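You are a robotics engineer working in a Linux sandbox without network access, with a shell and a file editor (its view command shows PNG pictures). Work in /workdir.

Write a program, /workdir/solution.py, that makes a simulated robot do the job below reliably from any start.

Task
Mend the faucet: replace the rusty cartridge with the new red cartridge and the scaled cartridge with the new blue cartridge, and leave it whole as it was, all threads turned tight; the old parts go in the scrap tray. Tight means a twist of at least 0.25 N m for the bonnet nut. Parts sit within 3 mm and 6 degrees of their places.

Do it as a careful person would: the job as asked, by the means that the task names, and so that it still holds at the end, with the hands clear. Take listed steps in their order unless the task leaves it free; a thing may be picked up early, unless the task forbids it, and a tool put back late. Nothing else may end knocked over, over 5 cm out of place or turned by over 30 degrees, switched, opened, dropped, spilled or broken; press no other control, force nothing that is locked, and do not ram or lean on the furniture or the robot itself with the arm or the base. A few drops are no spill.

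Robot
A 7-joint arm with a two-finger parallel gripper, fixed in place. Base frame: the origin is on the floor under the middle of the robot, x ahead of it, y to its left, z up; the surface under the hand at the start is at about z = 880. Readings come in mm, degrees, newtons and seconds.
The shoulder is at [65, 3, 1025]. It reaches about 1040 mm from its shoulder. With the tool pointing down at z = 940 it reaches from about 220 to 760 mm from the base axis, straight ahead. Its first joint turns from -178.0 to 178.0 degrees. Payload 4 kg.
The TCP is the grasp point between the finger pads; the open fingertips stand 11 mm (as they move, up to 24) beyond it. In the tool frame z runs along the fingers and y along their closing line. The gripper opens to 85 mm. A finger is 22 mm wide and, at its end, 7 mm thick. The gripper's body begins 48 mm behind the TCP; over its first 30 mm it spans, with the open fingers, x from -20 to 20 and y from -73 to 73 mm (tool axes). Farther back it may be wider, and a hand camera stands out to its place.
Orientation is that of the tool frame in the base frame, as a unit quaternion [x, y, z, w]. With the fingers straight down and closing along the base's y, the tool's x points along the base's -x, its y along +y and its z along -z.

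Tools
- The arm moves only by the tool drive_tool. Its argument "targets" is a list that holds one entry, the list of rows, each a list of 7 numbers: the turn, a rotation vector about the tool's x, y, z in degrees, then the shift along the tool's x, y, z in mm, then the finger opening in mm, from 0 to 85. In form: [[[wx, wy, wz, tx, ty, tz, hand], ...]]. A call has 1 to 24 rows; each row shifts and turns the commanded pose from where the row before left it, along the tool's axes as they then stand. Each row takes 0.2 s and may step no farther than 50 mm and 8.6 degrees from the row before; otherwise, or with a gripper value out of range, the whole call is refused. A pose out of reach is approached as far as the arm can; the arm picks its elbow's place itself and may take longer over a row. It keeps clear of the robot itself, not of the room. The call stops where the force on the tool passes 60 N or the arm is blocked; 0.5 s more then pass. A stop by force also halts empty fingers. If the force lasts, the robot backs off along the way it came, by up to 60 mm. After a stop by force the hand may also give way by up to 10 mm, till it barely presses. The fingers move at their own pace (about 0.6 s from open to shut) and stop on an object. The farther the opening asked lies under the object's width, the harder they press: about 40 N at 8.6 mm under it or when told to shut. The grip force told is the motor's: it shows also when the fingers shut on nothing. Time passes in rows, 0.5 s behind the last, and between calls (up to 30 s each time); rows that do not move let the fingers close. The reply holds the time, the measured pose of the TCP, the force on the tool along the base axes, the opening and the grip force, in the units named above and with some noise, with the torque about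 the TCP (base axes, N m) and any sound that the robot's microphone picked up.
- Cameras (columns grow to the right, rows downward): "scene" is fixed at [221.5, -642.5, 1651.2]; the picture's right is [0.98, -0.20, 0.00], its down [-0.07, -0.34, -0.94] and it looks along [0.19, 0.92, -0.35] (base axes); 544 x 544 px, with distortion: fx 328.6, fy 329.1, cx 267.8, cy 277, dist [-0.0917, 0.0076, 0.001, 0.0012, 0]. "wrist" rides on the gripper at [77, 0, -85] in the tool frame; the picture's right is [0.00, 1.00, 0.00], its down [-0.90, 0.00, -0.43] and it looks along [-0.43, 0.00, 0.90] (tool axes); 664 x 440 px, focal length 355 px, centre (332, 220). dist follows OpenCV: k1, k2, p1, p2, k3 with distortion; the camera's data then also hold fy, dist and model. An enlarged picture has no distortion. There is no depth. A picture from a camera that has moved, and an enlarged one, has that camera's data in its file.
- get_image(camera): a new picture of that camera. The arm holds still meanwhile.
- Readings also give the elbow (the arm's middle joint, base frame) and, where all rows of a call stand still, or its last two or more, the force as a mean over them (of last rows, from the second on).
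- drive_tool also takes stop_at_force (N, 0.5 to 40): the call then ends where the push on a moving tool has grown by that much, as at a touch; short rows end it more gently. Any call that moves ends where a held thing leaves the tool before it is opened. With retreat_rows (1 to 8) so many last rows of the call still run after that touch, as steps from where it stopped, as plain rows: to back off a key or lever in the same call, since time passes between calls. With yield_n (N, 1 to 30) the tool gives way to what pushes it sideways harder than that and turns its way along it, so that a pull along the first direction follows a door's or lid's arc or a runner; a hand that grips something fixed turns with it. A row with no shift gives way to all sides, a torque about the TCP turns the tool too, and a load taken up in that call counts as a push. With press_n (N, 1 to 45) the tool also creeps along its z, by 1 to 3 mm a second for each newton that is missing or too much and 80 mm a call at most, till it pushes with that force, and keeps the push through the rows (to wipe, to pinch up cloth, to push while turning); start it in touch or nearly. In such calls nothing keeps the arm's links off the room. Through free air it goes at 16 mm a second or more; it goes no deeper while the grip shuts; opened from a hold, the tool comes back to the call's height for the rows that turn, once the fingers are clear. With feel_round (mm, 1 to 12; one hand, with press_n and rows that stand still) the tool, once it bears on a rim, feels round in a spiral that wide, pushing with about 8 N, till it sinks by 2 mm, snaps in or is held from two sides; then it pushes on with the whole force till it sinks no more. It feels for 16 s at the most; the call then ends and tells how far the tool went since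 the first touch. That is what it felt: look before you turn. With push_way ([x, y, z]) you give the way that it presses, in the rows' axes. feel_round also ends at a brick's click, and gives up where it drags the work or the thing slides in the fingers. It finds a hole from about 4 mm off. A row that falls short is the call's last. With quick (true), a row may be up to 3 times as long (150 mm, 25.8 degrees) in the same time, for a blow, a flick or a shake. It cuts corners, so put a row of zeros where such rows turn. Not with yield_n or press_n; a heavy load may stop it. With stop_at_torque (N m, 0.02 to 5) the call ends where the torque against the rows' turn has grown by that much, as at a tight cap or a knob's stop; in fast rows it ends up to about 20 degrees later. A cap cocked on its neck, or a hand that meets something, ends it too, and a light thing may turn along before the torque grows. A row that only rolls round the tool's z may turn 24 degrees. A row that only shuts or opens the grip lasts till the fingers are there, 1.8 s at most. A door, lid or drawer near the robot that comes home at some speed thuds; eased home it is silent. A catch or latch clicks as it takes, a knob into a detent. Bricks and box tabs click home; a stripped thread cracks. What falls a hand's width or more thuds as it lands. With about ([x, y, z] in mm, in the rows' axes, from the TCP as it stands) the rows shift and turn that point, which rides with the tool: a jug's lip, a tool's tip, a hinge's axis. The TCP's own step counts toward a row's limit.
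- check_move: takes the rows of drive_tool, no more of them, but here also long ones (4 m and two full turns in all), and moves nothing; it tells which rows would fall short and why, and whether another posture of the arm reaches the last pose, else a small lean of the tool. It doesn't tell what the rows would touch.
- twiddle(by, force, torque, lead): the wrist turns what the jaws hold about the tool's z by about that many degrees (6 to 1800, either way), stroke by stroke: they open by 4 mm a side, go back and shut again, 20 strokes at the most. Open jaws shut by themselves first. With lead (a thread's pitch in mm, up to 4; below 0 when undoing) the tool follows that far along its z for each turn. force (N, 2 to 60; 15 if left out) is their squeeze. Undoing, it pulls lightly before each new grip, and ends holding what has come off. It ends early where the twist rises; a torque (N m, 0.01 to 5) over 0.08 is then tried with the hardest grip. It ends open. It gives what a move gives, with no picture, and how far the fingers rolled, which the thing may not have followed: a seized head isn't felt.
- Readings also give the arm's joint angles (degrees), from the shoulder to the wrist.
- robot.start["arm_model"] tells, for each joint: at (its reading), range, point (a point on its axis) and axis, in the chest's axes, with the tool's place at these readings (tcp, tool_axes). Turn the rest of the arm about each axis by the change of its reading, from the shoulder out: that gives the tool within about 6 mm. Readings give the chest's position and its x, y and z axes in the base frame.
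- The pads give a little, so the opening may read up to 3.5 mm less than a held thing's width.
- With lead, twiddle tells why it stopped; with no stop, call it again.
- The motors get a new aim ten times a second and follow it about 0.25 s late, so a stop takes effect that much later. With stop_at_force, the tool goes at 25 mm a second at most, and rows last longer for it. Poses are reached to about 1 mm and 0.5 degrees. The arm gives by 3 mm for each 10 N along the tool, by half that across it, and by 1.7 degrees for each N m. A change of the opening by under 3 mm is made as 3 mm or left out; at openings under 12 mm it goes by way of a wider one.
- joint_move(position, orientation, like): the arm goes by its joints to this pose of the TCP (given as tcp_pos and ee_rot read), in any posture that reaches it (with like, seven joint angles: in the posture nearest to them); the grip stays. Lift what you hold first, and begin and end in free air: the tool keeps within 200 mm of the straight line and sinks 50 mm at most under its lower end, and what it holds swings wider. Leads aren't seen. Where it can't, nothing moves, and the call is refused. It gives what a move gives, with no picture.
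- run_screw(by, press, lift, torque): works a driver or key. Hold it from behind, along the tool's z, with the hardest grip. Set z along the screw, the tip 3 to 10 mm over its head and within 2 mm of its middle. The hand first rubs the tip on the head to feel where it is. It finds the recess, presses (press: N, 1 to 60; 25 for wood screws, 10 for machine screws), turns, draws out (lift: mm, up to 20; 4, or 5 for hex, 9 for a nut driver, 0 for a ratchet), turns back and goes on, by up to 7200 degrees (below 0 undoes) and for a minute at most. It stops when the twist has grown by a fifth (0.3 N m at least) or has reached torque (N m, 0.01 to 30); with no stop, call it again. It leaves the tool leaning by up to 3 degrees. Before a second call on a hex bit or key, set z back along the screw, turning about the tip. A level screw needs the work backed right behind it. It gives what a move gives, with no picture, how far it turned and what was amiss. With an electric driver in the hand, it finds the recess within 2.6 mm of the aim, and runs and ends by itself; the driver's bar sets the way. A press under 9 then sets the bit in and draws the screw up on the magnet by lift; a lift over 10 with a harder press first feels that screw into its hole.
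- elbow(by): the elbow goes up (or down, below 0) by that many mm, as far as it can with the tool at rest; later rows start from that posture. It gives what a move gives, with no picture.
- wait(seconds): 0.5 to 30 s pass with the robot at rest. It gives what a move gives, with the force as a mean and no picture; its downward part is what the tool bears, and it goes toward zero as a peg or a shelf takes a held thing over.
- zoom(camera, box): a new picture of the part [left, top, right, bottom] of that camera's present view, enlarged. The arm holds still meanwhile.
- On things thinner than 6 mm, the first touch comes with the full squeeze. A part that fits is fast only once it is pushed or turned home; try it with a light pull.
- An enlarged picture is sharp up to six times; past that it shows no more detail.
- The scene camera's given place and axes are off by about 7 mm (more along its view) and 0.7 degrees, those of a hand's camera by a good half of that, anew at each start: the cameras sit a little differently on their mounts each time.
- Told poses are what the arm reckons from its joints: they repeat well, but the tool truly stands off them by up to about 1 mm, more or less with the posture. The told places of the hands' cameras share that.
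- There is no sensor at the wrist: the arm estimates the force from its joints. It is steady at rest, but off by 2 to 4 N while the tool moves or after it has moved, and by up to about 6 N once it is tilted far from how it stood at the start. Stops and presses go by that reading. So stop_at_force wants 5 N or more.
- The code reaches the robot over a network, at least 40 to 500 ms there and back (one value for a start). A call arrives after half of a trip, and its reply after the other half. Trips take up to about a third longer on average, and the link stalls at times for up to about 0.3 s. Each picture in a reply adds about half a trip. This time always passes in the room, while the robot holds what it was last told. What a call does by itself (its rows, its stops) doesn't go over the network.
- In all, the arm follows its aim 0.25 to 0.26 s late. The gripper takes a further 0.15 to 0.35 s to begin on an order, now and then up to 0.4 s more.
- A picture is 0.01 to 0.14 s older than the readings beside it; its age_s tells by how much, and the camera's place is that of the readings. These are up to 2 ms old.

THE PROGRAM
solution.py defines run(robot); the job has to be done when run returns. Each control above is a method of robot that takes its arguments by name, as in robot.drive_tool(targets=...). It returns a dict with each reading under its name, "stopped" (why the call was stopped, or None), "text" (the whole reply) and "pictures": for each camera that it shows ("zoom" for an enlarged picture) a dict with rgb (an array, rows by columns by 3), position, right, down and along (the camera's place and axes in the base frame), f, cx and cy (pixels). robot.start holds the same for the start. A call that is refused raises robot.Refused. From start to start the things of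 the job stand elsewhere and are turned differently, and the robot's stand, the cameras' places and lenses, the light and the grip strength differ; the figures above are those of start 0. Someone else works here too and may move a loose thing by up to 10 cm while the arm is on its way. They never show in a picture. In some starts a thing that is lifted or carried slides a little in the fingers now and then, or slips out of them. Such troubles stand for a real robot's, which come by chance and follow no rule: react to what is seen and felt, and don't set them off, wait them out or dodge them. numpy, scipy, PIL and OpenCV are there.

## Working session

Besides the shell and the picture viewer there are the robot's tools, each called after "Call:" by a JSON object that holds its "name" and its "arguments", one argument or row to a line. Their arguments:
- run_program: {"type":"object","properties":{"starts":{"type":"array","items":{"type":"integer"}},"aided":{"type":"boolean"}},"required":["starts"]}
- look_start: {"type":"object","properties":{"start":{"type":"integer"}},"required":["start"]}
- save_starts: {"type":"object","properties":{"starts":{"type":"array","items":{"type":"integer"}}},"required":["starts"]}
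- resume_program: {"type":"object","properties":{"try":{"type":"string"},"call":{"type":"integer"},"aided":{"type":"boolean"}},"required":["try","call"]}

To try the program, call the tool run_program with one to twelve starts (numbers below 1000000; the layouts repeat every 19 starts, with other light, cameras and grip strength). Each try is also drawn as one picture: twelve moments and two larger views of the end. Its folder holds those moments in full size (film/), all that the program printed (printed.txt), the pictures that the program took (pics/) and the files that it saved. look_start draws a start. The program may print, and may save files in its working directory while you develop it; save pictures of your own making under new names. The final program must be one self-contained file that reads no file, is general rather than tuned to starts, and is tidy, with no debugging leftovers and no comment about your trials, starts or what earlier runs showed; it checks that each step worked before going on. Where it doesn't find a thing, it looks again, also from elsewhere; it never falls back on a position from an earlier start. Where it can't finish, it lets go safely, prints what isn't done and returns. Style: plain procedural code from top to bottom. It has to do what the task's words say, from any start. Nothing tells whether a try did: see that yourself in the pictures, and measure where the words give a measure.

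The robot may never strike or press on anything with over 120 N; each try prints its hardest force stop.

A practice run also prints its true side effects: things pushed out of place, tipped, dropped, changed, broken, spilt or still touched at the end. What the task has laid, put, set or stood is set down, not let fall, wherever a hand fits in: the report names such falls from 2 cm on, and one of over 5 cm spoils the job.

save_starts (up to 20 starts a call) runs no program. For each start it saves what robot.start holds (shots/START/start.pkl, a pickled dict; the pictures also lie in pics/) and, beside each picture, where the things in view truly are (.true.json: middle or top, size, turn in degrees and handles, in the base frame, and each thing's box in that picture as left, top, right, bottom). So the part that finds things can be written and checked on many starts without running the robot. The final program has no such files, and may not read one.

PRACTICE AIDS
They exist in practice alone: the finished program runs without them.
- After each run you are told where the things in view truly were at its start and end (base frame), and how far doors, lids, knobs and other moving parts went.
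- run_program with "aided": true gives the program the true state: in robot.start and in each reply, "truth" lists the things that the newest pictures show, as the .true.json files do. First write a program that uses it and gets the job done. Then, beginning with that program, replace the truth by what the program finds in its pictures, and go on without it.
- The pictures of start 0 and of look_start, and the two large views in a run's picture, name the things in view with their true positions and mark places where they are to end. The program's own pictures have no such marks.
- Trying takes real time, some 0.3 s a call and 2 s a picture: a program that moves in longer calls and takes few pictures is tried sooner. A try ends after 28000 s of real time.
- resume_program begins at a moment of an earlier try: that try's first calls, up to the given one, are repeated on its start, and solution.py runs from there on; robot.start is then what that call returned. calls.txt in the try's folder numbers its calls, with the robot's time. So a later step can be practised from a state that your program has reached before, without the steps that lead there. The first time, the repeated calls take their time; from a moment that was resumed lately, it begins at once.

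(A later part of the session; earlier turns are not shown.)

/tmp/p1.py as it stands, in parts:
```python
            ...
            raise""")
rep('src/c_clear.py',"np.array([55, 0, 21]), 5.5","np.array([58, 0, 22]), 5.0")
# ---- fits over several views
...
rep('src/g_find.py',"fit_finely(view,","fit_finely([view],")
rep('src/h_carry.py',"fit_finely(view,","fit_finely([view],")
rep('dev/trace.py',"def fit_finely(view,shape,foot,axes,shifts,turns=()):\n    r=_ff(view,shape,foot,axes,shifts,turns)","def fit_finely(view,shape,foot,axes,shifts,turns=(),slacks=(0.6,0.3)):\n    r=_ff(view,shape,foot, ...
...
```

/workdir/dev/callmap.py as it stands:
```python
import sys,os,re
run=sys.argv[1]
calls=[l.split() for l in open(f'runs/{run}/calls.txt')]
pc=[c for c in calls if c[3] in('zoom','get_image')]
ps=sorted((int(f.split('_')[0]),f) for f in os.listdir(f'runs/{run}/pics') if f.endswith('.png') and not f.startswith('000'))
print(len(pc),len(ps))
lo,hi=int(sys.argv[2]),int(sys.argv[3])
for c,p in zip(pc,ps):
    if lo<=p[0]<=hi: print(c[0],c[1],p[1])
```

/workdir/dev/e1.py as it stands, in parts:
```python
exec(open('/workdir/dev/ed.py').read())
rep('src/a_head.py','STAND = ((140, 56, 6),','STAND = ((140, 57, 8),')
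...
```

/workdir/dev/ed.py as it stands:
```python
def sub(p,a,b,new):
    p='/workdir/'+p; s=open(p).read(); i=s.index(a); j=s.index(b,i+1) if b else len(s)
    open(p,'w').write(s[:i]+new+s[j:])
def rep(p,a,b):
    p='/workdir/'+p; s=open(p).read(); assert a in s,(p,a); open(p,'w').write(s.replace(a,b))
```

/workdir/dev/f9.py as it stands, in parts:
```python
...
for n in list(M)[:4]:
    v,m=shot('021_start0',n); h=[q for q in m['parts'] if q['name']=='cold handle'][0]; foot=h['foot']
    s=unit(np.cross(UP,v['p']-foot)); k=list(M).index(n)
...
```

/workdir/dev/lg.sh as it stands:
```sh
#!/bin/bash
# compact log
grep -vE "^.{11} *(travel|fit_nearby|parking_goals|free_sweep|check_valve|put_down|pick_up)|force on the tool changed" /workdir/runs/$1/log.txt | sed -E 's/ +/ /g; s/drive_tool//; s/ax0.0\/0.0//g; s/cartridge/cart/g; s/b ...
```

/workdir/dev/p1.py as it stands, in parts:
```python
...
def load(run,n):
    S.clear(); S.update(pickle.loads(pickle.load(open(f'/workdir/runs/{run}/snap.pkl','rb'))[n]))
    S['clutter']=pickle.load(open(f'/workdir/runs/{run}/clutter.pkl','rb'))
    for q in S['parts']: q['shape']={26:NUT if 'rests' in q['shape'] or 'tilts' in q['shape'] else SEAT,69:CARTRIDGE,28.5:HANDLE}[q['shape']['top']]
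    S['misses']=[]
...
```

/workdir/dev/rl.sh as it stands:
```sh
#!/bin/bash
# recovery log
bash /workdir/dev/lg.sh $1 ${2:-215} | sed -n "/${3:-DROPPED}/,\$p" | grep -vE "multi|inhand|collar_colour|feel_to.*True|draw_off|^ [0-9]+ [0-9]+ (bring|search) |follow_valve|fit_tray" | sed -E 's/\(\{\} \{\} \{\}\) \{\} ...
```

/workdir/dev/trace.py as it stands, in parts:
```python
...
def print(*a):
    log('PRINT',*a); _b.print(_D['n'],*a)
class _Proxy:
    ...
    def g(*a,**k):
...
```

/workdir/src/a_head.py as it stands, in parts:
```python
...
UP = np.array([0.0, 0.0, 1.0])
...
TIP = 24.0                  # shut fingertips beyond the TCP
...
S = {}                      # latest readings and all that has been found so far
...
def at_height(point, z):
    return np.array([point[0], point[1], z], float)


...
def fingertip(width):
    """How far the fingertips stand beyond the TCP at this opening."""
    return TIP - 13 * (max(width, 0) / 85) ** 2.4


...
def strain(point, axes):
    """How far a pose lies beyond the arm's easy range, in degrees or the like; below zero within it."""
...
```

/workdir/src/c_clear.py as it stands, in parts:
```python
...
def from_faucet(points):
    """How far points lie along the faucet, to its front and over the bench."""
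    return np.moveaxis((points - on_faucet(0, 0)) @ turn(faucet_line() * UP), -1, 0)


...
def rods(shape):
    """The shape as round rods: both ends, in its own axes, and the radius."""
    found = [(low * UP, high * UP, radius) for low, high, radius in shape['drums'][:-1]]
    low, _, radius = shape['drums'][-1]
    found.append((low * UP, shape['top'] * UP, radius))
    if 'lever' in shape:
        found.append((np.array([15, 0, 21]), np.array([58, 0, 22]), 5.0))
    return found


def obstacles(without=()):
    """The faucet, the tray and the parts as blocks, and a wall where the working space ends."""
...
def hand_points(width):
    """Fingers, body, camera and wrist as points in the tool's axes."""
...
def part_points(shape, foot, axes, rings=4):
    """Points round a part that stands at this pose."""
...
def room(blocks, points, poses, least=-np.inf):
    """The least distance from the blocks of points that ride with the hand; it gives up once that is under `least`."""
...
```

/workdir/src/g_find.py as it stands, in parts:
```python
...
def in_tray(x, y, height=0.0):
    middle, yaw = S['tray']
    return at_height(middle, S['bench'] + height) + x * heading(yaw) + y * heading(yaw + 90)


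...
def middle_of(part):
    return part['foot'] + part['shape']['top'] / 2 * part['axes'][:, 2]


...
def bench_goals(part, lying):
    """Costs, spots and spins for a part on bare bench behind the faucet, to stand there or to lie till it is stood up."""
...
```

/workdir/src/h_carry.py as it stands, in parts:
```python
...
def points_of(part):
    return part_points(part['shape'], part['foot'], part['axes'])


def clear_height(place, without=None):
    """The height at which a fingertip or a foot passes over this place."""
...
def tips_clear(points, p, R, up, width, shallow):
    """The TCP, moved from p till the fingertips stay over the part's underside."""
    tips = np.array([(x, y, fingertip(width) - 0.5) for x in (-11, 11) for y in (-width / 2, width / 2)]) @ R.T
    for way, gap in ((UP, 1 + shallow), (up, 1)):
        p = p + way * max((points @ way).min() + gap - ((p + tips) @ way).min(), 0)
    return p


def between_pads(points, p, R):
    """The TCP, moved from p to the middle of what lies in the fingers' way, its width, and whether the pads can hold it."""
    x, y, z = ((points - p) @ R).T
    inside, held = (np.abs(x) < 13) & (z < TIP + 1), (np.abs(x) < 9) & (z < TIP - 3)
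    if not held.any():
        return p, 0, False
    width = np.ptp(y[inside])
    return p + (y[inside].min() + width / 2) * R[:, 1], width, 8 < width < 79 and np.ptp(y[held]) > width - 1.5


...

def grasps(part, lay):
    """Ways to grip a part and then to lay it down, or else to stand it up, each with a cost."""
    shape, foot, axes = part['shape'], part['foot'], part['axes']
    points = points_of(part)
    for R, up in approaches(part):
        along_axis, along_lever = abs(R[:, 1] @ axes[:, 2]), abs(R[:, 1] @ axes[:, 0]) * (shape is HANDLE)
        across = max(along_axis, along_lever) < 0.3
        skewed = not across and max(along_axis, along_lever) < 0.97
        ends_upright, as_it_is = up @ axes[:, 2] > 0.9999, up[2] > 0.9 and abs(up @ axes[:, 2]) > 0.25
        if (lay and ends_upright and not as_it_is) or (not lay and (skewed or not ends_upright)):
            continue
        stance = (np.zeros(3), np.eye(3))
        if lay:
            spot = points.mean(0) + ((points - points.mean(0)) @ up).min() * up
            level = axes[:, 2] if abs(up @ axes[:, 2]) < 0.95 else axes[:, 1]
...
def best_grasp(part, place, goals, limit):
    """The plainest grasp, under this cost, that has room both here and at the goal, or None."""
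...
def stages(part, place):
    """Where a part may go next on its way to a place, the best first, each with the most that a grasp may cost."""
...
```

View /workdir/runs/060_start1402/film.png

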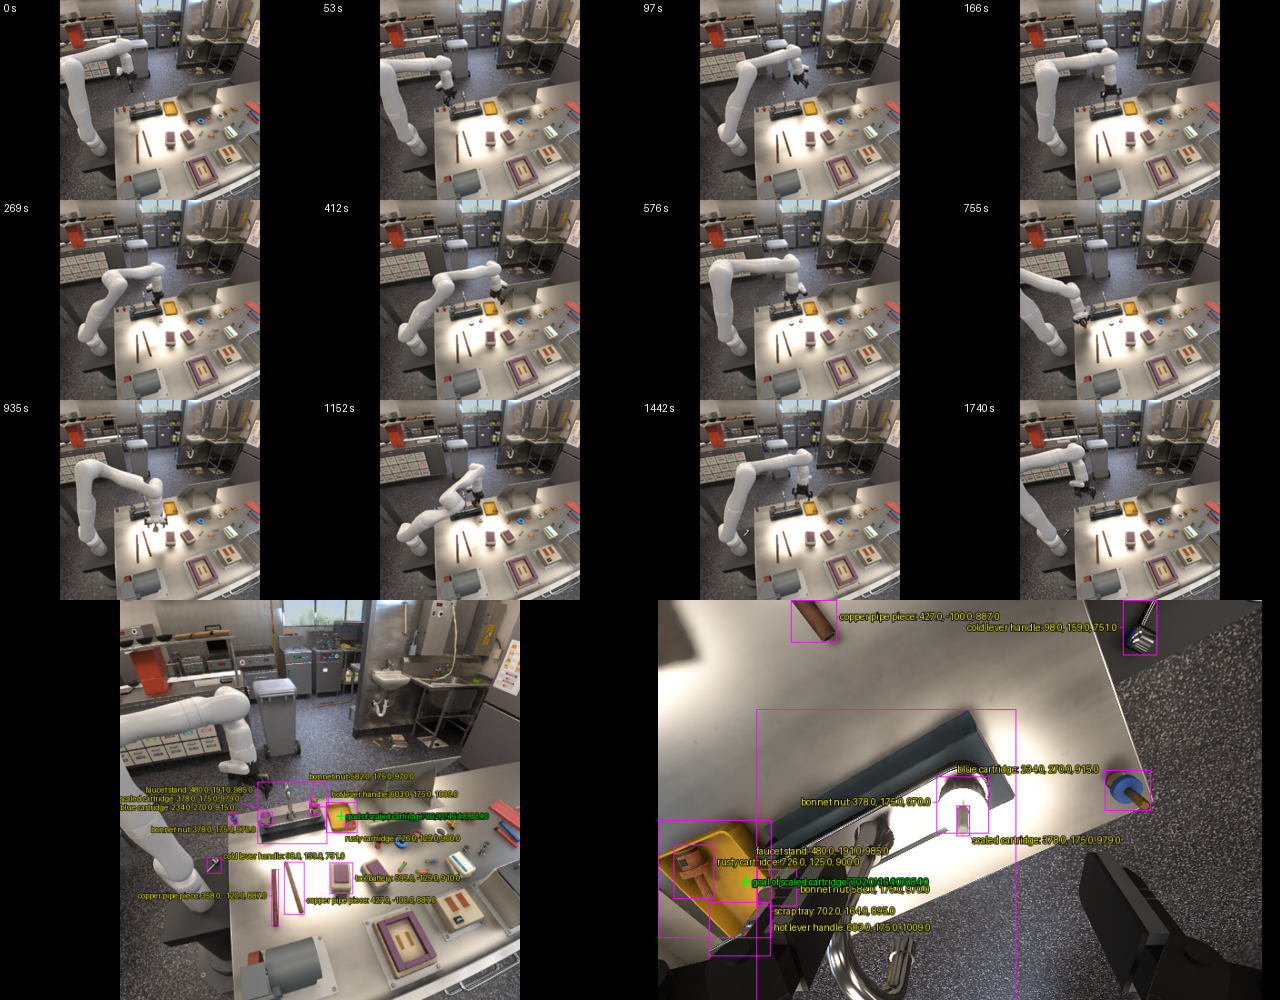

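```bash
cd /workdir && awk '$1>=574 && $1<=604' runs/060_start1409/log.txt | cut -c1-220; python3 - <<'EOF'
import pickle
M=pickle.load(open('/workdir/runs/060_start1409/meta.pkl','rb'))
for n in M:
    if 570<n<606: print(n,M[n]['p'].round(1),[(t['centre'],t['tilt'],t['foot_top_z']) for t in M[n]['truth'] or [] if t['name']=='hot lever handle'])
EOF
python3 dev/callmap.py 060_start1409 100 140 2>&1 | tail -42 | tr '\n' ' '
```

```text
 576  1015      way_out hot handle -> [ 0. -0. -0.]  
 577  1017    pick_up -> {}  
 577  1017    put_down hot handle hot ((0 [581.64  25.21 995.05] 0.01))
 580  1023      travel [ 581.65   25.23 1052.1 ] ax1.2/0.3 -> None err 0.7 j [12. 30. 16. 66. -8. 86.  4.] drift 6 
 584  1026        inhand 0.45 [-10.59  -1.02   1.5 ] 35.7
 584  1026        inhand 0.51 [-7.09 -0.58 13.03] 8.7
 584  1026      has_slid hot handle -> True hold [-10.49  -1.02  26.55] pitch 35.3 | p [ 582.34   26.09 1051.48] ax1.3/0.7 T[601.0, 26.0, 1025.0] yaw179.0 tilt11 z[1004.0, 1047.0] 
 584  1026    !! put_down Trouble('the hot handle has slid in the fingers')
 584  1026    PRINT Trying again: the hot handle has slid in the fingers.
 584  1026    bench_goals hot handle False
 586  1032      travel [ 518.58  -48.26 1105.56] ax90.0/0.0 -> None err 1.2 j [-7. 21. -2. 70.  0. 90. 96.] drift -0 
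 587  1032    bench_goals -> [3561]  
 587  1032    put_down hot handle bench [3561]
 589  1036      travel [ 577.51 -121.1   921.8 ] ax64.4/35.3 -> None err 0.4 j [-35.  38.  -4.  87. -38.  63. 116.] drift -1 
 590  1036        inhand 0.61 [ 3.01  0.27 10.85] 23.8
 590  1036        inhand 0.61 [3.51 0.11 9.82] 22.9
 590  1036      has_slid hot handle -> True hold [-7.48 -0.75 37.4 ] pitch 11.5 | p [ 577.68 -119.98  921.5 ] ax64.2/35.3 T[592.0, -94.0, 910.0] yaw-119.0 tilt24 z[883.0, 938.0] 
 593  1042      travel [ 579.98 -114.92  932.2 ] ax92.5/11.6 -> None err 0.3 j [-19.  37.  -0.  76. -11.  70. 116.] drift -0 
 594  1044      > drive_tool {'stop_at_force': 7} stop: stopped in row 5: the force on the tool changed by as much as was aske [] [ 580.  -114.3  916.5] F [-0.1  0.  -0.8] Tz -0.15 w 28.8 
 595  1045      feel_to [ 579.98 -114.92  913.2 ] ax92.5/11.6 -> True at [ 580.2 -114.7  916.6] F [-0.6  1.7  4.3] 
 600  1052    travel [ 582.94 -126.18  987.74] ax105.0/0.0 -> None err 0.9 j [-14.  34.  -0.  70.   0.  76. 118.] drift 0 
 601  1052    fit_nearby {} {} [ 580.02 -114.79  880.05] ax90.0/0.0 14 -> (0.79 [ 580.41 -113.5   880.05] ax90.4/0.0)  
 601  1052    sight hot handle 14 -> ([ 580.41 -113.5   880.05] ax90.4/0.0) T[580.0, -92.0, 894.0] yaw-91.0 tilt0 z[880.0, 908.0] 
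 601  1052    check_valve hot
 603  1056      travel [ 594.25    3.11 1025.9 ] ax120.0/0.0 -> None err 0.6 j [ -3.  32.  -6.  66.   3.  82. 118.] drift -2 
 604  1056      fit_nearby {} {} [581.64  25.21 957.05] ax0.0/0.0 10 -> (0.70 [581.68  25.07 957.05] ax0.0/0.0)  
 604  1056      sight hot bonnet nut 10 -> ([581.68  25.07 957.05] ax0.0/0.0) T[582.0, 25.0, 970.0] yaw-178.0 tilt0 z[957.0, 983.0] 
 604  1056      follow_valve hot -> 0.00  
 604  1056    best_grasp hot handle hot ((0 [581.64  25.21 995.05] 0.01)) inf -> {} p [ 580.41 -113.5   906.05] z [ 0. -0. -1.] yaw 90 w 28.3/45 lay False pinch False 
 604  1056    pick_up hot handle {}
584 [ 582.3   25.8 1050.7] [([601.0, 26.0, 1025.0], 11, [1004.0, 1047.0])]
587 [ 519.   -47.5 1104.8] [([520.0, -29.0, 1078.0], 11, [1057.0, 1099.0])]
590 [ 577.3 -120.8  921.8] [([592.0, -94.0, 910.0], 24, [883.0, 938.0])]
601 [ 583.4 -126.9  988. ] [([580.0, -92.0, 894.0], 0, [880.0, 908.0])]
604 [ 594.8    3.  1025.8] [([580.0, -92.0, 894.0], 0, [880.0, 908.0])]
309 309 80 121.9 100_zoom.png 84 129.3 105_zoom.png 87 133.9 108_zoom.png 89 136.0 110_zoom.png 92 138.6 114_zoom.png 94 141.1 116_zoom.png 98 148.9 121_zoom.png 101 152.8 125_wrist.png 104 157.8 128_zoom.png 
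```

```bash
cd /workdir && F='roll|turn_nut|press_cap|sight|find_ports|find_tray|bench_goals|traycheck|fit_anyhow|twist_of|!! (travel|put_down|pick_up)|PRINT.*purpose|changed_spots|examine|None None|press_n|search'; bash dev/rl.sh 060_start1403 230 | grep -vE "$F" | awk '$1>=653' | sed -E 's/take_note cold handle \[[^]]*\]//; s/-> None//; s/cold handle//' | head -70; python3 dev/callmap.py 060_start1403 0 0 | head -3; cat dev/callmap.py dev/mont.py
```

```text
 653 1011 >  {} stop: ['heard: thud'] [ 330.6 210.1 1075.1] F [-0.8 0.9 0.6] Tz -0.03 w 44.4 
 653 1011 DROPPED  [-99.44 -64.33 195.85]
 681 1052  ax147.1/1.5  astray mid [265.19 161.57 894.44] z [-0.02 0.02 -1. ] loc [-164.92 -112.76 15.19] T[247.0, 174.0, 894.0] yaw148.0 tilt180 z[880.0, 908.0] 
 684 1064 best_grasp  aside [1632] inf -> {} p [247.11 173.32 905.25] z [-0.02 0.02 -1. ] yaw 57 w 72.6/85 lay True pinch False 
 691 1078 >  {} stop: stopped in row 1: the held thing left the tool; the commanded pose is [] [249.2 175.4 912.5] F [ 1.1 -0.6 6.5] Tz 0.03 w 29.6 
 695 1083 PRINT Trying again: the  did not come along.
 704 1092  ax159.2/2.3  astray mid [250.11 176.95 895.58] z [-0.04 -0.02 -1. ] loc [-179.98 -97.36 16.33] T[230.0, 185.0, 894.0] yaw159.0 tilt180 z[880.0, 908.0] 
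 707 1102 best_grasp  aside [1584] inf -> {} p [229.87 184.29 906.47] z [-0.04 -0.02 -1. ] yaw 69 w 72.6/85 lay True pinch False 
 714 1116 >  {} stop: stopped in row 1: the held thing left the tool; the commanded pose is [] [231.7 186.7 911.9] F [-1.3 1.4 0.2] Tz -0.14 w 30.4 
 718 1121 PRINT Trying again: the  did not come along.
 728 1136  ax155.1/1.1  astray mid [232.28 184.46 894.34] z [ 0. -0.02 -1. ] loc [-197.8 -89.83 15.09] T[213.0, 195.0, 894.0] yaw155.0 tilt180 z[880.0, 908.0] 
 732 1148 best_grasp  aside [1584] inf -> {} p [216.32 202.27 905.8 ] z [-0.24 -0.55 -0.8 ] yaw 65 w 72.6/85 lay True pinch False 
 737 1160 >  {} stop: stopped in row 1: the held thing left the tool; the commanded pose is [] [217.6 202.4 907.7] F [0.9 2.1 4.2] Tz -0.13 w 27.6 
 741 1164 PRINT Trying again: the  did not come along.
 751 1180  ax174.6/2.3  astray mid [210.32 185.28 894.99] z [-0.03 -0.03 -1. ] loc [-219.76 -88.97 15.74] T[189.0, 189.0, 894.0] yaw174.0 tilt180 z[880.0, 908.0] 
 754 1191 best_grasp  aside [1536] inf -> {} p [189.91 198.95 904.84] z [-0.09 -0.76 -0.64] yaw 85 w 72.6/85 lay True pinch False 
 761 1205 way_out  -> [ 0. -0. -0.] 
 767 1217 >  {} stop: stopped in row 3: the held thing left the tool; the commanded pose is ['heard: thud'] [439. 121.7 948.9] F [-1.9 0.4 2.3] Tz 0.01 w 51.6 
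 767 1217 PRINT Trying again: the  slipped out of the fingers.
 793 1256  ax-49.6/90.0  astray mid [424.53 172.12 894.47] z [-0.76 -0.65 0. ] loc [ -5.57 -102.43 15.22] T[438.0, 156.0, 891.0] yaw-50.0 tilt90 z[871.0, 911.0] 
 797 1271 best_grasp  aside [1248] inf -> {} p [424.3 171.93 903.28] z [ 0. 0. -1.] yaw -50 w 27.9/45 lay True pinch False 
 806 1286 way_out  -> [ 0. -0. -0.] 
 809 1291 >  {} stop: stopped in row 2: the held thing left the tool; the commanded pose is [] [423.6 172.3 983.3] F [ 0.3 -0.5 0. ] Tz -0.07 w 0.0 
 809 1291 PRINT Trying again: the  slipped out of the fingers.
 834 1328  ax-12.7/88.7  astray mid [484.33 176.3 894.59] z [0.22 0.97 0.02] loc [ 54.25 -98.35 15.34] T[505.0, 172.0, 891.0] yaw-13.0 tilt90 z[871.0, 911.0] 
 838 1340 best_grasp  aside [1536] inf -> {} p [506.95 177.01 905.16] z [ 0. 0. -1.] yaw -103 w 72.3/85 lay True pinch False 
 848 1359 >  {} stop: stopped in row 1: the held thing left the tool; the commanded pose is [] [512.9 176.7 921.7] F [-3.3 0. 8. ] Tz 0.11 w 26.0 
 852 1364 PRINT Trying again: the  did not come along.
 887 1423  ax-13.4/88.6  astray mid [513.61 171.58 894.61] z [0.23 0.97 0.02] loc [ 83.52 -103.11 15.36] T[535.0, 167.0, 891.0] yaw-13.0 tilt90 z[871.0, 911.0] 
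 891 1435 best_grasp  aside [1512] inf -> {} p [536.24 172. 905.24] z [ 0. 0. -1.] yaw -104 w 72.3/85 lay True pinch False 
 906 1461 PRINT Trying again: the  did not come along.
 915 1474  ax-14.2/89.0  astray mid [536.34 168.17 894.59] z [0.25 0.97 0.02] loc [ 106.24 -106.54 15.34] T[557.0, 164.0, 891.0] yaw-14.0 tilt90 z[871.0, 911.0] 
 920 1487 best_grasp  aside [1560] inf -> {} p [558.97 168.32 907.08] z [ 0.1 0.39 -0.91] yaw 76 w 72.3/85 lay True pinch False 
 930 1504 PRINT Trying again: the  did not come along.
 937 1515  ax-8.9/89.5  astray mid [561.12 170.67 894.19] z [0.16 0.99 0.01] loc [ 131.02 -104.09 14.94] T[583.0, 168.0, 891.0] yaw-9.0 tilt90 z[871.0, 911.0] 
 943 1531 best_grasp  aside [1560] inf -> {} p [583.65 172.94 904.53] z [ 0. 0. -1.] yaw -99 w 72.4/85 lay True pinch False 
 949 1547 >  {} stop: stopped in row 1: the held thing left the tool; the commanded pose is [] [587. 173.8 916.8] F [1.1 0.4 5.7] Tz 0.04 w 40.8 
 954 1554 PRINT Trying again: the  did not come along.
 962 1565  ax-9.8/89.2  astray mid [588.66 168.26 894.26] z [0.17 0.98 0.01] loc [ 158.57 -106.53 15.01] T[610.0, 165.0, 891.0] yaw-10.0 tilt90 z[871.0, 911.0] 
 966 1576 best_grasp  aside [1584] inf -> {} p [611.19 170.14 903.37] z [ 0. 0. -1.] yaw 80 w 72.1/85 lay True pinch False 
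 976 1592 >  {} stop: stopped in row 1: the held thing left the tool; the commanded pose is [] [613.6 171.4 918.7] F [1.1 1.4 6.9] Tz -0.07 w 40.4 
 981 1598 PRINT Trying again: the  did not come along.
 989 1609  ax-10.7/89.9  astray mid [614.33 162.68 894.6 ] z [0.19 0.98 0. ] loc [ 184.22 -112.15 15.35] T[636.0, 160.0, 891.0] yaw-10.0 tilt90 z[871.0, 911.0] 
 995 1626 best_grasp  aside [1560] inf -> {} p [636.89 164.27 904.1 ] z [ 0. 0. -1.] yaw 79 w 72.2/85 lay True pinch False 
1007 1646 PRINT Trying again: the  did not come along.
1017 1661  ax-12.5/89.8  astray mid [640.06 159.46 894.36] z [0.22 0.98 0. ] loc [ 209.95 -115.41 15.11] T[661.0, 156.0, 891.0] yaw-12.0 tilt90 z[871.0, 911.0] 
1024 1675 best_grasp  aside [1680] inf -> {} p [662.64 160.32 903.13] z [ 0. 0. -1.] yaw 77 w 72.1/85 lay True pinch False 
1035 1692 way_out  -> [ 0. -0. -0.] 
1043 1704 feel_to [589.72 119.54 898.95] ax150.0/0.4 -> False at [590. 119.9 903. ] F [ 0.1 -1.3 0.4] 
1054 1718  ax60.1/89.9  astray mid [584.67 97.61 894.33] z [-0.87 0.5 0. ] loc [ 154.48 -177.18 15.08] T[595.0, 117.0, 891.0] yaw60.0 tilt90 z[871.0, 911.0] 
1057 1732 best_grasp  29000 -> {} p [586.88 121.59 905.76] z [ 0.51 -0.29 -0.81] yaw 150 w 72.2/85 lay False pinch False 
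1068 1747 way_out  -> [ 0. -0. -0.] 
1076 1761 has_slid  -> False hold [-13.27 -21.88 23.55] pitch 54.1 | p [567.74 104.75 917.88] ax-40.8/54.2 T[580.0, 96.0, 908.0] yaw-121.0 tilt0 z[894.0, 923.0] 
1078 1765 >  {'stop_at_force': 7} stop: stopped in row 2: the held thing left the tool; the commanded pose is [] [567.3 106.8 902.3] F [-1.5 -0.4 3.6] Tz -0.22 w 28.8 
1078 1765 !! feel_to Trouble('the  slipped out of the fingers')
1078 1765 PRINT Trying again: the  slipped out of the fingers.
1095 1788 !! bring RuntimeError('dev limit')
1095 1788 Traceback (most recent call last):
 File "solution.py", line 1991, in run
 try: _run(_Proxy(robot))
 ~~~~^^^^^^^^^^^^^^^
 File "solution.py", line 1893, in run
 mend(side)
 ~~~~^^^^^^
 File "solution.py", line 1852, in mend
 bring(valve['handle'], 'bench')
 ~~~~~^^^^^^^^^^^^^^^^^^^^^^^^^^
 File "solution.py", line 2042, in bring
 return _br0(part,place)
 File "solution.py", line 1950, in g
209 209
import sys,os,re
run=sys.argv[1]
calls=[l.split() for l in open(f'runs/{run}/calls.txt')]
pc=[c for c in calls if c[3] in('zoom','get_image')]
ps=sorted((int(f.split('_')[0]),f) for f in os.listdir(f'runs/{run}/pics') if f.endswith('.png') and not f.startswith('000'))
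print(len(pc),len(ps))
lo,hi=int(sys.argv[2]),int(sys.argv[3])
for c,p in zip(pc,ps):
    if lo<=p[0]<=hi: print(c[0],c[1],p[1])
import sys,glob
from PIL import Image, ImageDraw
out=sys.argv[1]; cols=int(sys.argv[2]); fs=sys.argv[3:]
ims=[Image.open(f).convert('RGB') for f in fs]
w=max(i.width for i in ims); h=max(i.height for i in ims)
W=Image.new('RGB',(w*cols,h*((len(ims)+cols-1)//cols)))
for i,(im,f) in enumerate(zip(ims,fs)):
    ImageDraw.Draw(im).text((3,3),f.replace('runs/','').replace('pics/',''),fill=(0,255,0))
    W.paste(im,(w*(i%cols),h*(i//cols)))
if W.width>2000: W=W.resize((2000,W.height*2000//W.width),Image.LANCZOS)
W.save(out)
```

```bash
cd /workdir && python3 dev/callmap.py 060_start1403 0 2000 | awk '$1>=670 && $1<=800' | tr '\n' ';'; python3 - <<'EOF'
import pickle
M=pickle.load(open('/workdir/runs/060_start1403/meta.pkl','rb'))
print([t for t in M[793]['truth'] if 'cold lever' in t['name']])
EOF
```

```text
671 1034.6 726_wrist.png;675 1040.2 730_zoom.png;678 1045.1 733_zoom.png;681 1052.3 736_zoom.png;683 1064.4 738_wrist.png;684 1064.8 739_wrist.png;699 1085.9 754_zoom.png;702 1090.1 758_zoom.png;704 1092.3 760_zoom.png;706 1102.4 762_wrist.png;707 1102.8 763_wrist.png;721 1123.1 777_zoom.png;724 1128.0 780_zoom.png;728 1136.0 784_zoom.png;730 1146.9 787_wrist.png;732 1148.4 789_wrist.png;745 1168.7 802_zoom.png;748 1173.5 805_zoom.png;751 1180.2 808_zoom.png;753 1191.5 810_wrist.png;754 1191.9 811_wrist.png;771 1223.0 829_wrist.png;774 1226.4 832_wrist.png;776 1229.0 834_wrist.png;778 1231.6 836_wrist.png;781 1235.3 839_wrist.png;783 1238.1 841_wrist.png;786 1242.7 844_zoom.png;788 1246.6 846_zoom.png;793 1255.7 851_zoom.png;796 1270.8 854_wrist.png;797 1271.2 855_wrist.png;[{'name': 'cold lever handle', 'centre': [438.0, 156.0, 891.0], 'size':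 [73.0, 29.0, 28.0], 'yaw': -50.0, 'tilt': 90, 'foot_top_z': [871.0, 911.0]}]
```

```bash
cd /workdir/runs/060_start1403/pics && python3 /workdir/dev/mont.py /workdir/v/z.png 3 730_zoom.png 733_zoom.png 736_zoom.png 844_zoom.png 846_zoom.png 851_zoom.png
```

```text
(no output)
```

View /workdir/v/z.png

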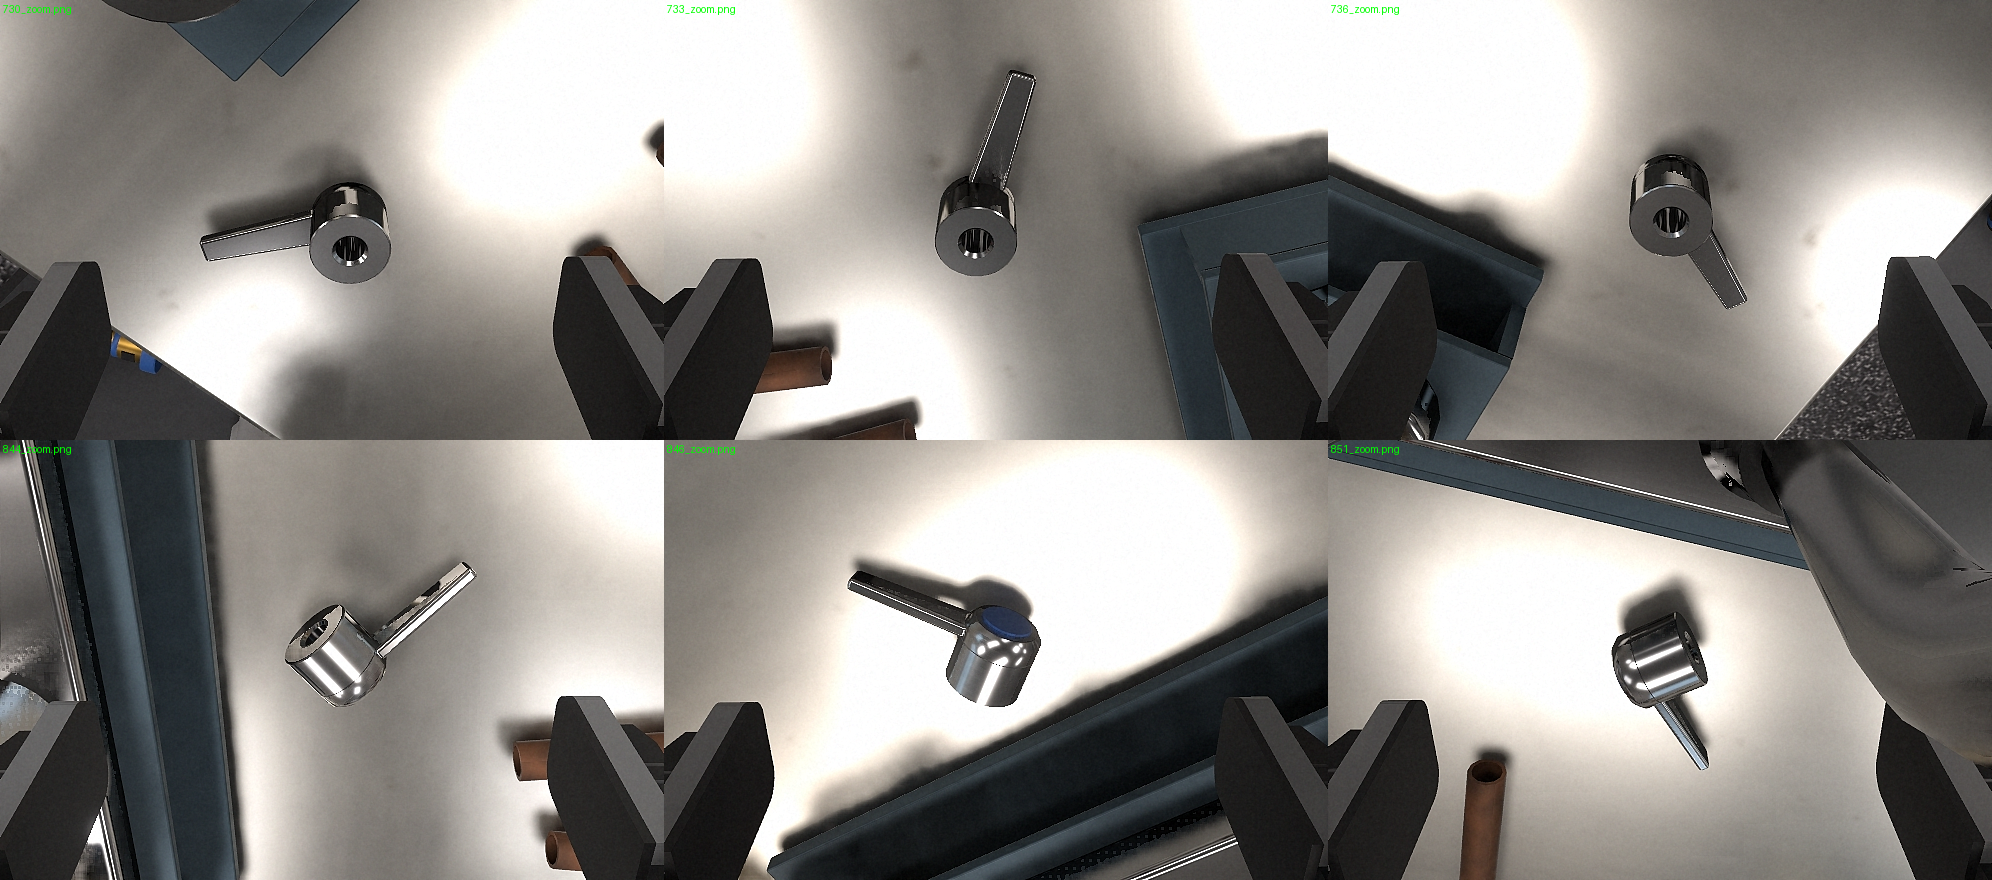

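```bash
cd /workdir && cat > /tmp/e3.py <<'EOF'
exec(open('/workdir/dev/ed.py').read())
sub('src/h_carry.py','def between_pads','def grasps','''def between_pads(points, tip, R):
    """For fingertips that end at this point: the TCP in the middle of what lies in their way, its width there, and
    how far inside the pads' rims it is touched."""
    x, y, z = ((points - tip) @ R).T
    depth = np.minimum(11 - np.abs(x), -z)
    y, depth = y[depth > -2], depth[depth > -2]
    if len(y) < 2 or not 8 < np.ptp(y) < 79:
        return tip, 0, 0
    p = tip + (y.min() + y.max()) / 2 * R[:, 1] - fingertip(np.ptp(y)) * R[:, 2]
    return p, np.ptp(y), min(depth[y < y.min() + 1].max(), depth[y > y.max() - 1].max())


def grips(part, R, up, lay, across):
    """Where a hand with these axes may grip a part: a cost, the TCP, the width, and whether it is a mere pinch."""
    shape, foot, axis = part['shape'], part['foot'], part['axes'][:, 2]
    points = part_points(shape, foot, part['axes'], 9)
    for (index, (height, width)), shallow in product(enumerate(shape['grips']), (0, 10) * across):
        yield 600 * index + 150 * shallow, tips_clear(points, foot + height * axis, R, up, width, shallow), width, False
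    reaches = [(0, -25 * UP)] * (not across) + [(1200, 10 * R[:, 2]), (1500, 4 * R[:, 2])] * lay
    for height, (cost, reach) in product(np.linspace(3, shape['top'] - 3, 5), reaches):
        shut = tips_clear(points, foot + height * axis + reach - TIP * R[:, 2], R, up, 0, 0)
        p, width, depth = between_pads(points, shut + TIP * R[:, 2], R)
        if depth > 3.5:
            yield cost + 200 * max(8 - depth, 0), tips_clear(points, p, R, up, width, 0), width, cost > 0


''')
rep('src/c_clear.py',"np.array([15, 0, 21]), np.array([58, 0, 22]), 5.0","np.array([15, 0, 21]), np.array([58, 0, 21]), 4.5")
rep('src/h_carry.py',"across = max(along_axis, along_lever) < 0.3","across = bool(max(along_axis, along_lever) < 0.3)")
EOF
python3 /tmp/e3.py; cat > dev/p7.py <<'EOF'
import sys; sys.argv=['x','src','0']
exec(open('/workdir/dev/p1.py').read().split('res={}')[0])
def show(run,n,name,foot=None,axes=None):
    load(run,n); part=[q for q in S['parts'] if q['name']==name][0]
    if foot is not None: part.update(foot=foot,axes=axes)
    part.update(place='astray',tries=0)
    print(run,n,'loc',from_faucet(middle_of(part)),'z',part['axes'][:,2].round(2),'x',part['axes'][:,0].round(2))
    for tr in range(3):
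      for goal,limit in stages(part,'bench'):
        t=time.process_time(); g=best_grasp(part,goal,bench_goals(part,goal=='aside'),limit)
        if g:
            print('  ',goal,g['p'],g['R'][:,2].round(2),'w %.1f/%.0f'%(g['width'],g['open']),'pinch',g['pinch'],'depth %.1f'%between_pads(part_points(part['shape'],part['foot'],part['axes'],9),g['p']+fingertip(g['width'])*g['R'][:,2],g['R'])[2],'cpu %.1f'%(time.process_time()-t)); break
      else: print('   none')
if __name__=='__main__':
  for n in (406,438,473,512,706,793,1353,1388,1463): show('060_start1409',n,'hot handle' if n<600 else 'cold handle')
  for n in (684,797,838,1057): show('060_start1403',n,'cold handle')
EOF
python3 dev/p7.py
```

```text
060_start1409 406 loc [ 58.4 -79.7  14.7] z [-1.   0.1  0. ] x [0.1 0.7 0.7]
   aside [537.1 -63.8 907.4] [ 0.1  0.4 -0.9] w 28.8/46 pinch False depth 9.0 cpu 2.9
   aside [537.1 -63.8 907.4] [ 0.1  0.4 -0.9] w 28.8/46 pinch False depth 9.0 cpu 2.8
   aside [537.1 -63.8 907.4] [ 0.1  0.4 -0.9] w 28.8/46 pinch False depth 9.0 cpu 2.9
060_start1409 438 loc [  58.5 -108.3   15. ] z [-0.9 -0.5  0. ] x [-0.5  0.9 -0.2]
   aside [538.2 -83.2 904.7] [ 0.  0. -1.] w 28.5/46 pinch False depth 8.6 cpu 2.8
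   aside [538.2 -83.2 904.7] [ 0.  0. -1.] w 28.5/46 pinch False depth 8.6 cpu 3.0
   aside [538.2 -83.2 904.7] [ 0.  0. -1.] w 28.5/46 pinch False depth 8.6 cpu 2.7
060_start1409 473 loc [  72.3 -153.9   15.3] z [-0.9 -0.5  0. ] x [-0.5  0.9 -0.1]
   bench [ 531.7 -115.3  899.5] [ 0.6  0.4 -0.7] w 72.4/85 pinch False depth 7.0 cpu 1.1
   bench [ 531.7 -115.3  899.5] [ 0.6  0.4 -0.7] w 72.4/85 pinch False depth 7.0 cpu 1.2
   bench [ 531.7 -115.3  899.5] [ 0.6  0.4 -0.7] w 72.4/85 pinch False depth 7.0 cpu 1.2
060_start1409 512 loc [ 194.  -181.6   15. ] z [-0.9 -0.4  0. ] x [ 0.4 -0.9 -0.2]
   aside [ 684.4 -152.   904.3] [ 0.  0. -1.] w 28.5/46 pinch False depth 10.0 cpu 2.7
   aside [ 684.4 -152.   904.3] [ 0.  0. -1.] w 28.5/46 pinch False depth 10.0 cpu 2.8
   aside [ 684.4 -152.   904.3] [ 0.  0. -1.] w 28.5/46 pinch False depth 10.0 cpu 2.7
060_start1409 706 loc [-211.9 -127.5   16. ] z [ 0. -0. -1.] x [0.9 0.3 0. ]
   aside [ 292.1 -105.8  901.3] [-0.2  0.7 -0.7] w 72.5/85 pinch False depth 4.0 cpu 2.9
   aside [ 292.1 -105.8  901.3] [-0.2  0.7 -0.7] w 72.5/85 pinch False depth 4.0 cpu 2.9
   aside [ 292.1 -105.8  901.3] [-0.2  0.7 -0.7] w 72.5/85 pinch False depth 4.0 cpu 2.9
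060_start1409 793 loc [-173.7 -138.6   15.2] z [-0. -1.  0.] x [ 1.  -0.  -0.1]
   bench [ 328.2 -122.5  899.9] [ 0.   0.6 -0.8] w 72.3/85 pinch False depth 6.8 cpu 1.3
   bench [ 328.2 -122.5  899.9] [ 0.   0.6 -0.8] w 72.3/85 pinch False depth 6.8 cpu 1.3
   bench [ 328.2 -122.5  899.9] [ 0.   0.6 -0.8] w 72.3/85 pinch False depth 6.8 cpu 1.2
060_start1409 1353 loc [  20.8 -407.    14.7] z [-0.8  0.6  0. ] x [ 0.6  0.8 -0.1]
   aside [ 499.9 -377.4  905.5] [ 0.  -0.2 -1. ] w 39.8/57 pinch False depth 8.0 cpu 3.6
   aside [ 499.9 -377.4  905.5] [ 0.  -0.2 -1. ] w 39.8/57 pinch False depth 8.0 cpu 3.4
   aside [ 499.9 -377.4  905.5] [ 0.  -0.2 -1. ] w 39.8/57 pinch False depth 8.0 cpu 3.6
060_start1409 1388 loc [   2.9 -228.3   15.1] z [-0.2  1.   0. ] x [ 0.9  0.2 -0.2]
   bench [ 501.9 -189.2  899.4] [ 0.1 -0.6 -0.8] w 72.0/85 pinch False depth 5.4 cpu 0.1
   bench [ 501.9 -189.2  899.4] [ 0.1 -0.6 -0.8] w 72.0/85 pinch False depth 5.4 cpu 0.1
   bench [ 501.9 -189.2  899.4] [ 0.1 -0.6 -0.8] w 72.0/85 pinch False depth 5.4 cpu 0.1
060_start1409 1463 loc [176.5  -5.1  14.9] z [ 0.  0. -1.] x [0.6 0.8 0. ]
   none
   none
   none
060_start1403 684 loc [-164.9 -112.8   15.2] z [-0.  0. -1.] x [-0.8  0.5  0. ]
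   aside [265.6 161.1 918.7] [-0.  0. -1.] w 28.9/46 pinch True depth 11.0 cpu 2.5
   aside [265.6 161.1 918.7] [-0.  0. -1.] w 28.9/46 pinch True depth 11.0 cpu 2.5
   aside [265.6 161.1 918.7] [-0.  0. -1.] w 28.9/46 pinch True depth 11.0 cpu 2.4
060_start1403 797 loc [  -5.6 -102.4   15.2] z [-0.8 -0.7  0. ] x [ 0.6 -0.8 -0.2]
   aside [424.3 171.9 902.9] [ 0.  0. -1.] w 27.9/45 pinch False depth 8.3 cpu 2.0
   aside [424.3 171.9 902.9] [ 0.  0. -1.] w 27.9/45 pinch False depth 8.3 cpu 2.1
   aside [424.3 171.9 902.9] [ 0.  0. -1.] w 27.9/45 pinch False depth 8.3 cpu 2.0
060_start1403 838 loc [ 54.2 -98.3  15.3] z [0.2 1.  0. ] x [ 1.  -0.2 -0.2]
   aside [508.1 182.4 896.5] [ 0.  0. -1.] w 72.2/85 pinch False depth 8.0 cpu 2.0
   aside [508.1 182.4 896.5] [ 0.  0. -1.] w 72.2/85 pinch False depth 8.0 cpu 1.9
   aside [508.1 182.4 896.5] [ 0.  0. -1.] w 72.2/85 pinch False depth 8.0 cpu 2.0
060_start1403 1057 loc [ 154.5 -177.2   15.1] z [-0.9  0.5  0. ] x [ 0.5  0.8 -0.2]
   bench [587.8 121.  899.2] [ 0.5 -0.3 -0.8] w 72.1/85 pinch False depth 5.4 cpu 0.2
   bench [587.8 121.  899.2] [ 0.5 -0.3 -0.8] w 72.1/85 pinch False depth 5.4 cpu 0.2
   bench [587.8 121.  899.2] [ 0.5 -0.3 -0.8] w 72.1/85 pinch False depth 5.4 cpu 0.2
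```

```bash
cd /workdir && cat > /tmp/d1.py <<'EOF'
exec(open('/workdir/dev/p7.py').read().split("if __name__")[0])
load('060_start1409',1463); part=S['valves']['cold']['handle']
print([from_faucet(in_tray(x*55,y*75)).round() for x,y in ((1,1),(1,-1),(-1,-1),(-1,1))])
part['tries']=1
blocks=obstacles([part]); out=[]
top = max(points_of(part)[:, 2].max() + 14, clear_height(part['place'], part))
for cost,g in grasps(part,True):
    p,R=g['p'],g['R']; near=p-25*g['pinch']*R[:,2]; above=at_height(near,max(top+TIP+3,near[2]))
    out.append((room(blocks,hand_points(g['open']),[(p,R)]),room(blocks,hand_points(g['open']),[(q,R) for q in (near,above)]),strain(p,R),cost,g))
out.sort(key=lambda e:-min(e[0],e[1]))
for a,b,s,c,g in out[:25]: print('%.1f %.1f strain %.0f cost %.0f'%(a,b,s,c),g['p'],g['R'][:,2].round(2),g['R'][:,1].round(2),'%.0f/%.0f'%(g['width'],g['open']),g['pinch'])
EOF
python3 /tmp/d1.py
```

```text
[array([ 159., -102.,    0.]), array([220.,  35.,   0.]), array([321., -10.,   0.]), array([ 260., -147.,    0.])]
4.6 10.5 strain 116 cost 8855 [663.5  16.7 923.7] [-0.4  0.2 -0.9] [0.4 0.9 0. ] 28/45 True
4.6 10.6 strain 116 cost 9395 [663.5  16.7 923.7] [-0.4  0.2 -0.9] [0.4 0.9 0. ] 28/36 True
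3.3 10.5 strain 116 cost 8919 [663.5  16.7 923.7] [-0.4  0.2 -0.9] [-0.4 -0.9 -0. ] 28/45 True
3.3 10.6 strain 116 cost 9459 [663.5  16.7 923.7] [-0.4  0.2 -0.9] [-0.4 -0.9 -0. ] 28/36 True
0.8 1.9 strain -13 cost 6669 [671.1  36.3 900.2] [-0.2  0.1 -1. ] [0.6 0.8 0. ] 72/85 True
0.8 1.9 strain -35 cost 6756 [671.1  36.3 900.2] [-0.2  0.1 -1. ] [-0.6 -0.8 -0. ] 72/85 True
0.8 0.7 strain -13 cost 6629 [671.1  36.3 898.5] [-0.2  0.1 -1. ] [0.6 0.8 0. ] 72/85 True
0.8 0.7 strain -36 cost 6716 [671.1  36.3 898.5] [-0.2  0.1 -1. ] [-0.6 -0.8 -0. ] 72/85 True
0.8 0.7 strain -13 cost 6629 [671.1  36.3 898.5] [-0.2  0.1 -1. ] [0.6 0.8 0. ] 72/85 True
0.8 0.7 strain -36 cost 6716 [671.1  36.3 898.5] [-0.2  0.1 -1. ] [-0.6 -0.8 -0. ] 72/85 True
0.7 2.0 strain -13 cost 7068 [672.1  35.5 900.4] [-0.2  0.1 -1. ] [0.6 0.8 0. ] 72/85 True
0.7 2.0 strain -35 cost 7155 [672.1  35.5 900.4] [-0.2  0.1 -1. ] [-0.6 -0.8 -0. ] 72/85 True
0.4 4.0 strain 10 cost 7915 [662.4  15.  918. ] [-0.3  0.3 -0.9] [-0.6 -0.8 -0. ] 29/37 True
0.4 4.0 strain 16 cost 8191 [662.4  15.  923.6] [-0.3  0.3 -0.9] [0.6 0.8 0. ] 29/37 True
0.4 4.0 strain 16 cost 8276 [662.4  15.  923.6] [-0.3  0.3 -0.9] [-0.6 -0.8 -0. ] 29/37 True
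0.5 0.4 strain -13 cost 6929 [672.1  35.5 898.5] [-0.2  0.1 -1. ] [0.6 0.8 0. ] 72/85 True
0.5 0.4 strain -35 cost 7016 [672.1  35.5 898.5] [-0.2  0.1 -1. ] [-0.6 -0.8 -0. ] 72/85 True
0.2 0.2 strain -13 cost 5429 [672.7  35.  898.5] [-0.2  0.1 -1. ] [0.6 0.8 0. ] 72/85 False
0.2 0.2 strain -35 cost 5516 [672.7  35.  898.5] [-0.2  0.1 -1. ] [-0.6 -0.8 -0. ] 72/85 False
0.2 0.2 strain -13 cost 5429 [672.7  34.9 898.5] [-0.2  0.1 -1. ] [0.6 0.8 0. ] 72/85 False
0.2 0.2 strain -35 cost 5516 [672.7  34.9 898.5] [-0.2  0.1 -1. ] [-0.6 -0.8 -0. ] 72/85 False
0.2 0.2 strain -13 cost 5429 [672.8  34.9 898.5] [-0.2  0.1 -1. ] [0.6 0.8 0. ] 72/85 False
0.2 0.2 strain -35 cost 5516 [672.8  34.9 898.5] [-0.2  0.1 -1. ] [-0.6 -0.8 -0. ] 72/85 False
0.2 0.2 strain -13 cost 5429 [672.8  34.9 898.5] [-0.2  0.1 -1. ] [0.6 0.8 0. ] 72/85 False
0.2 0.2 strain -35 cost 5516 [672.8  34.9 898.5] [-0.2  0.1 -1. ] [-0.6 -0.8 -0. ] 72/85 False
```

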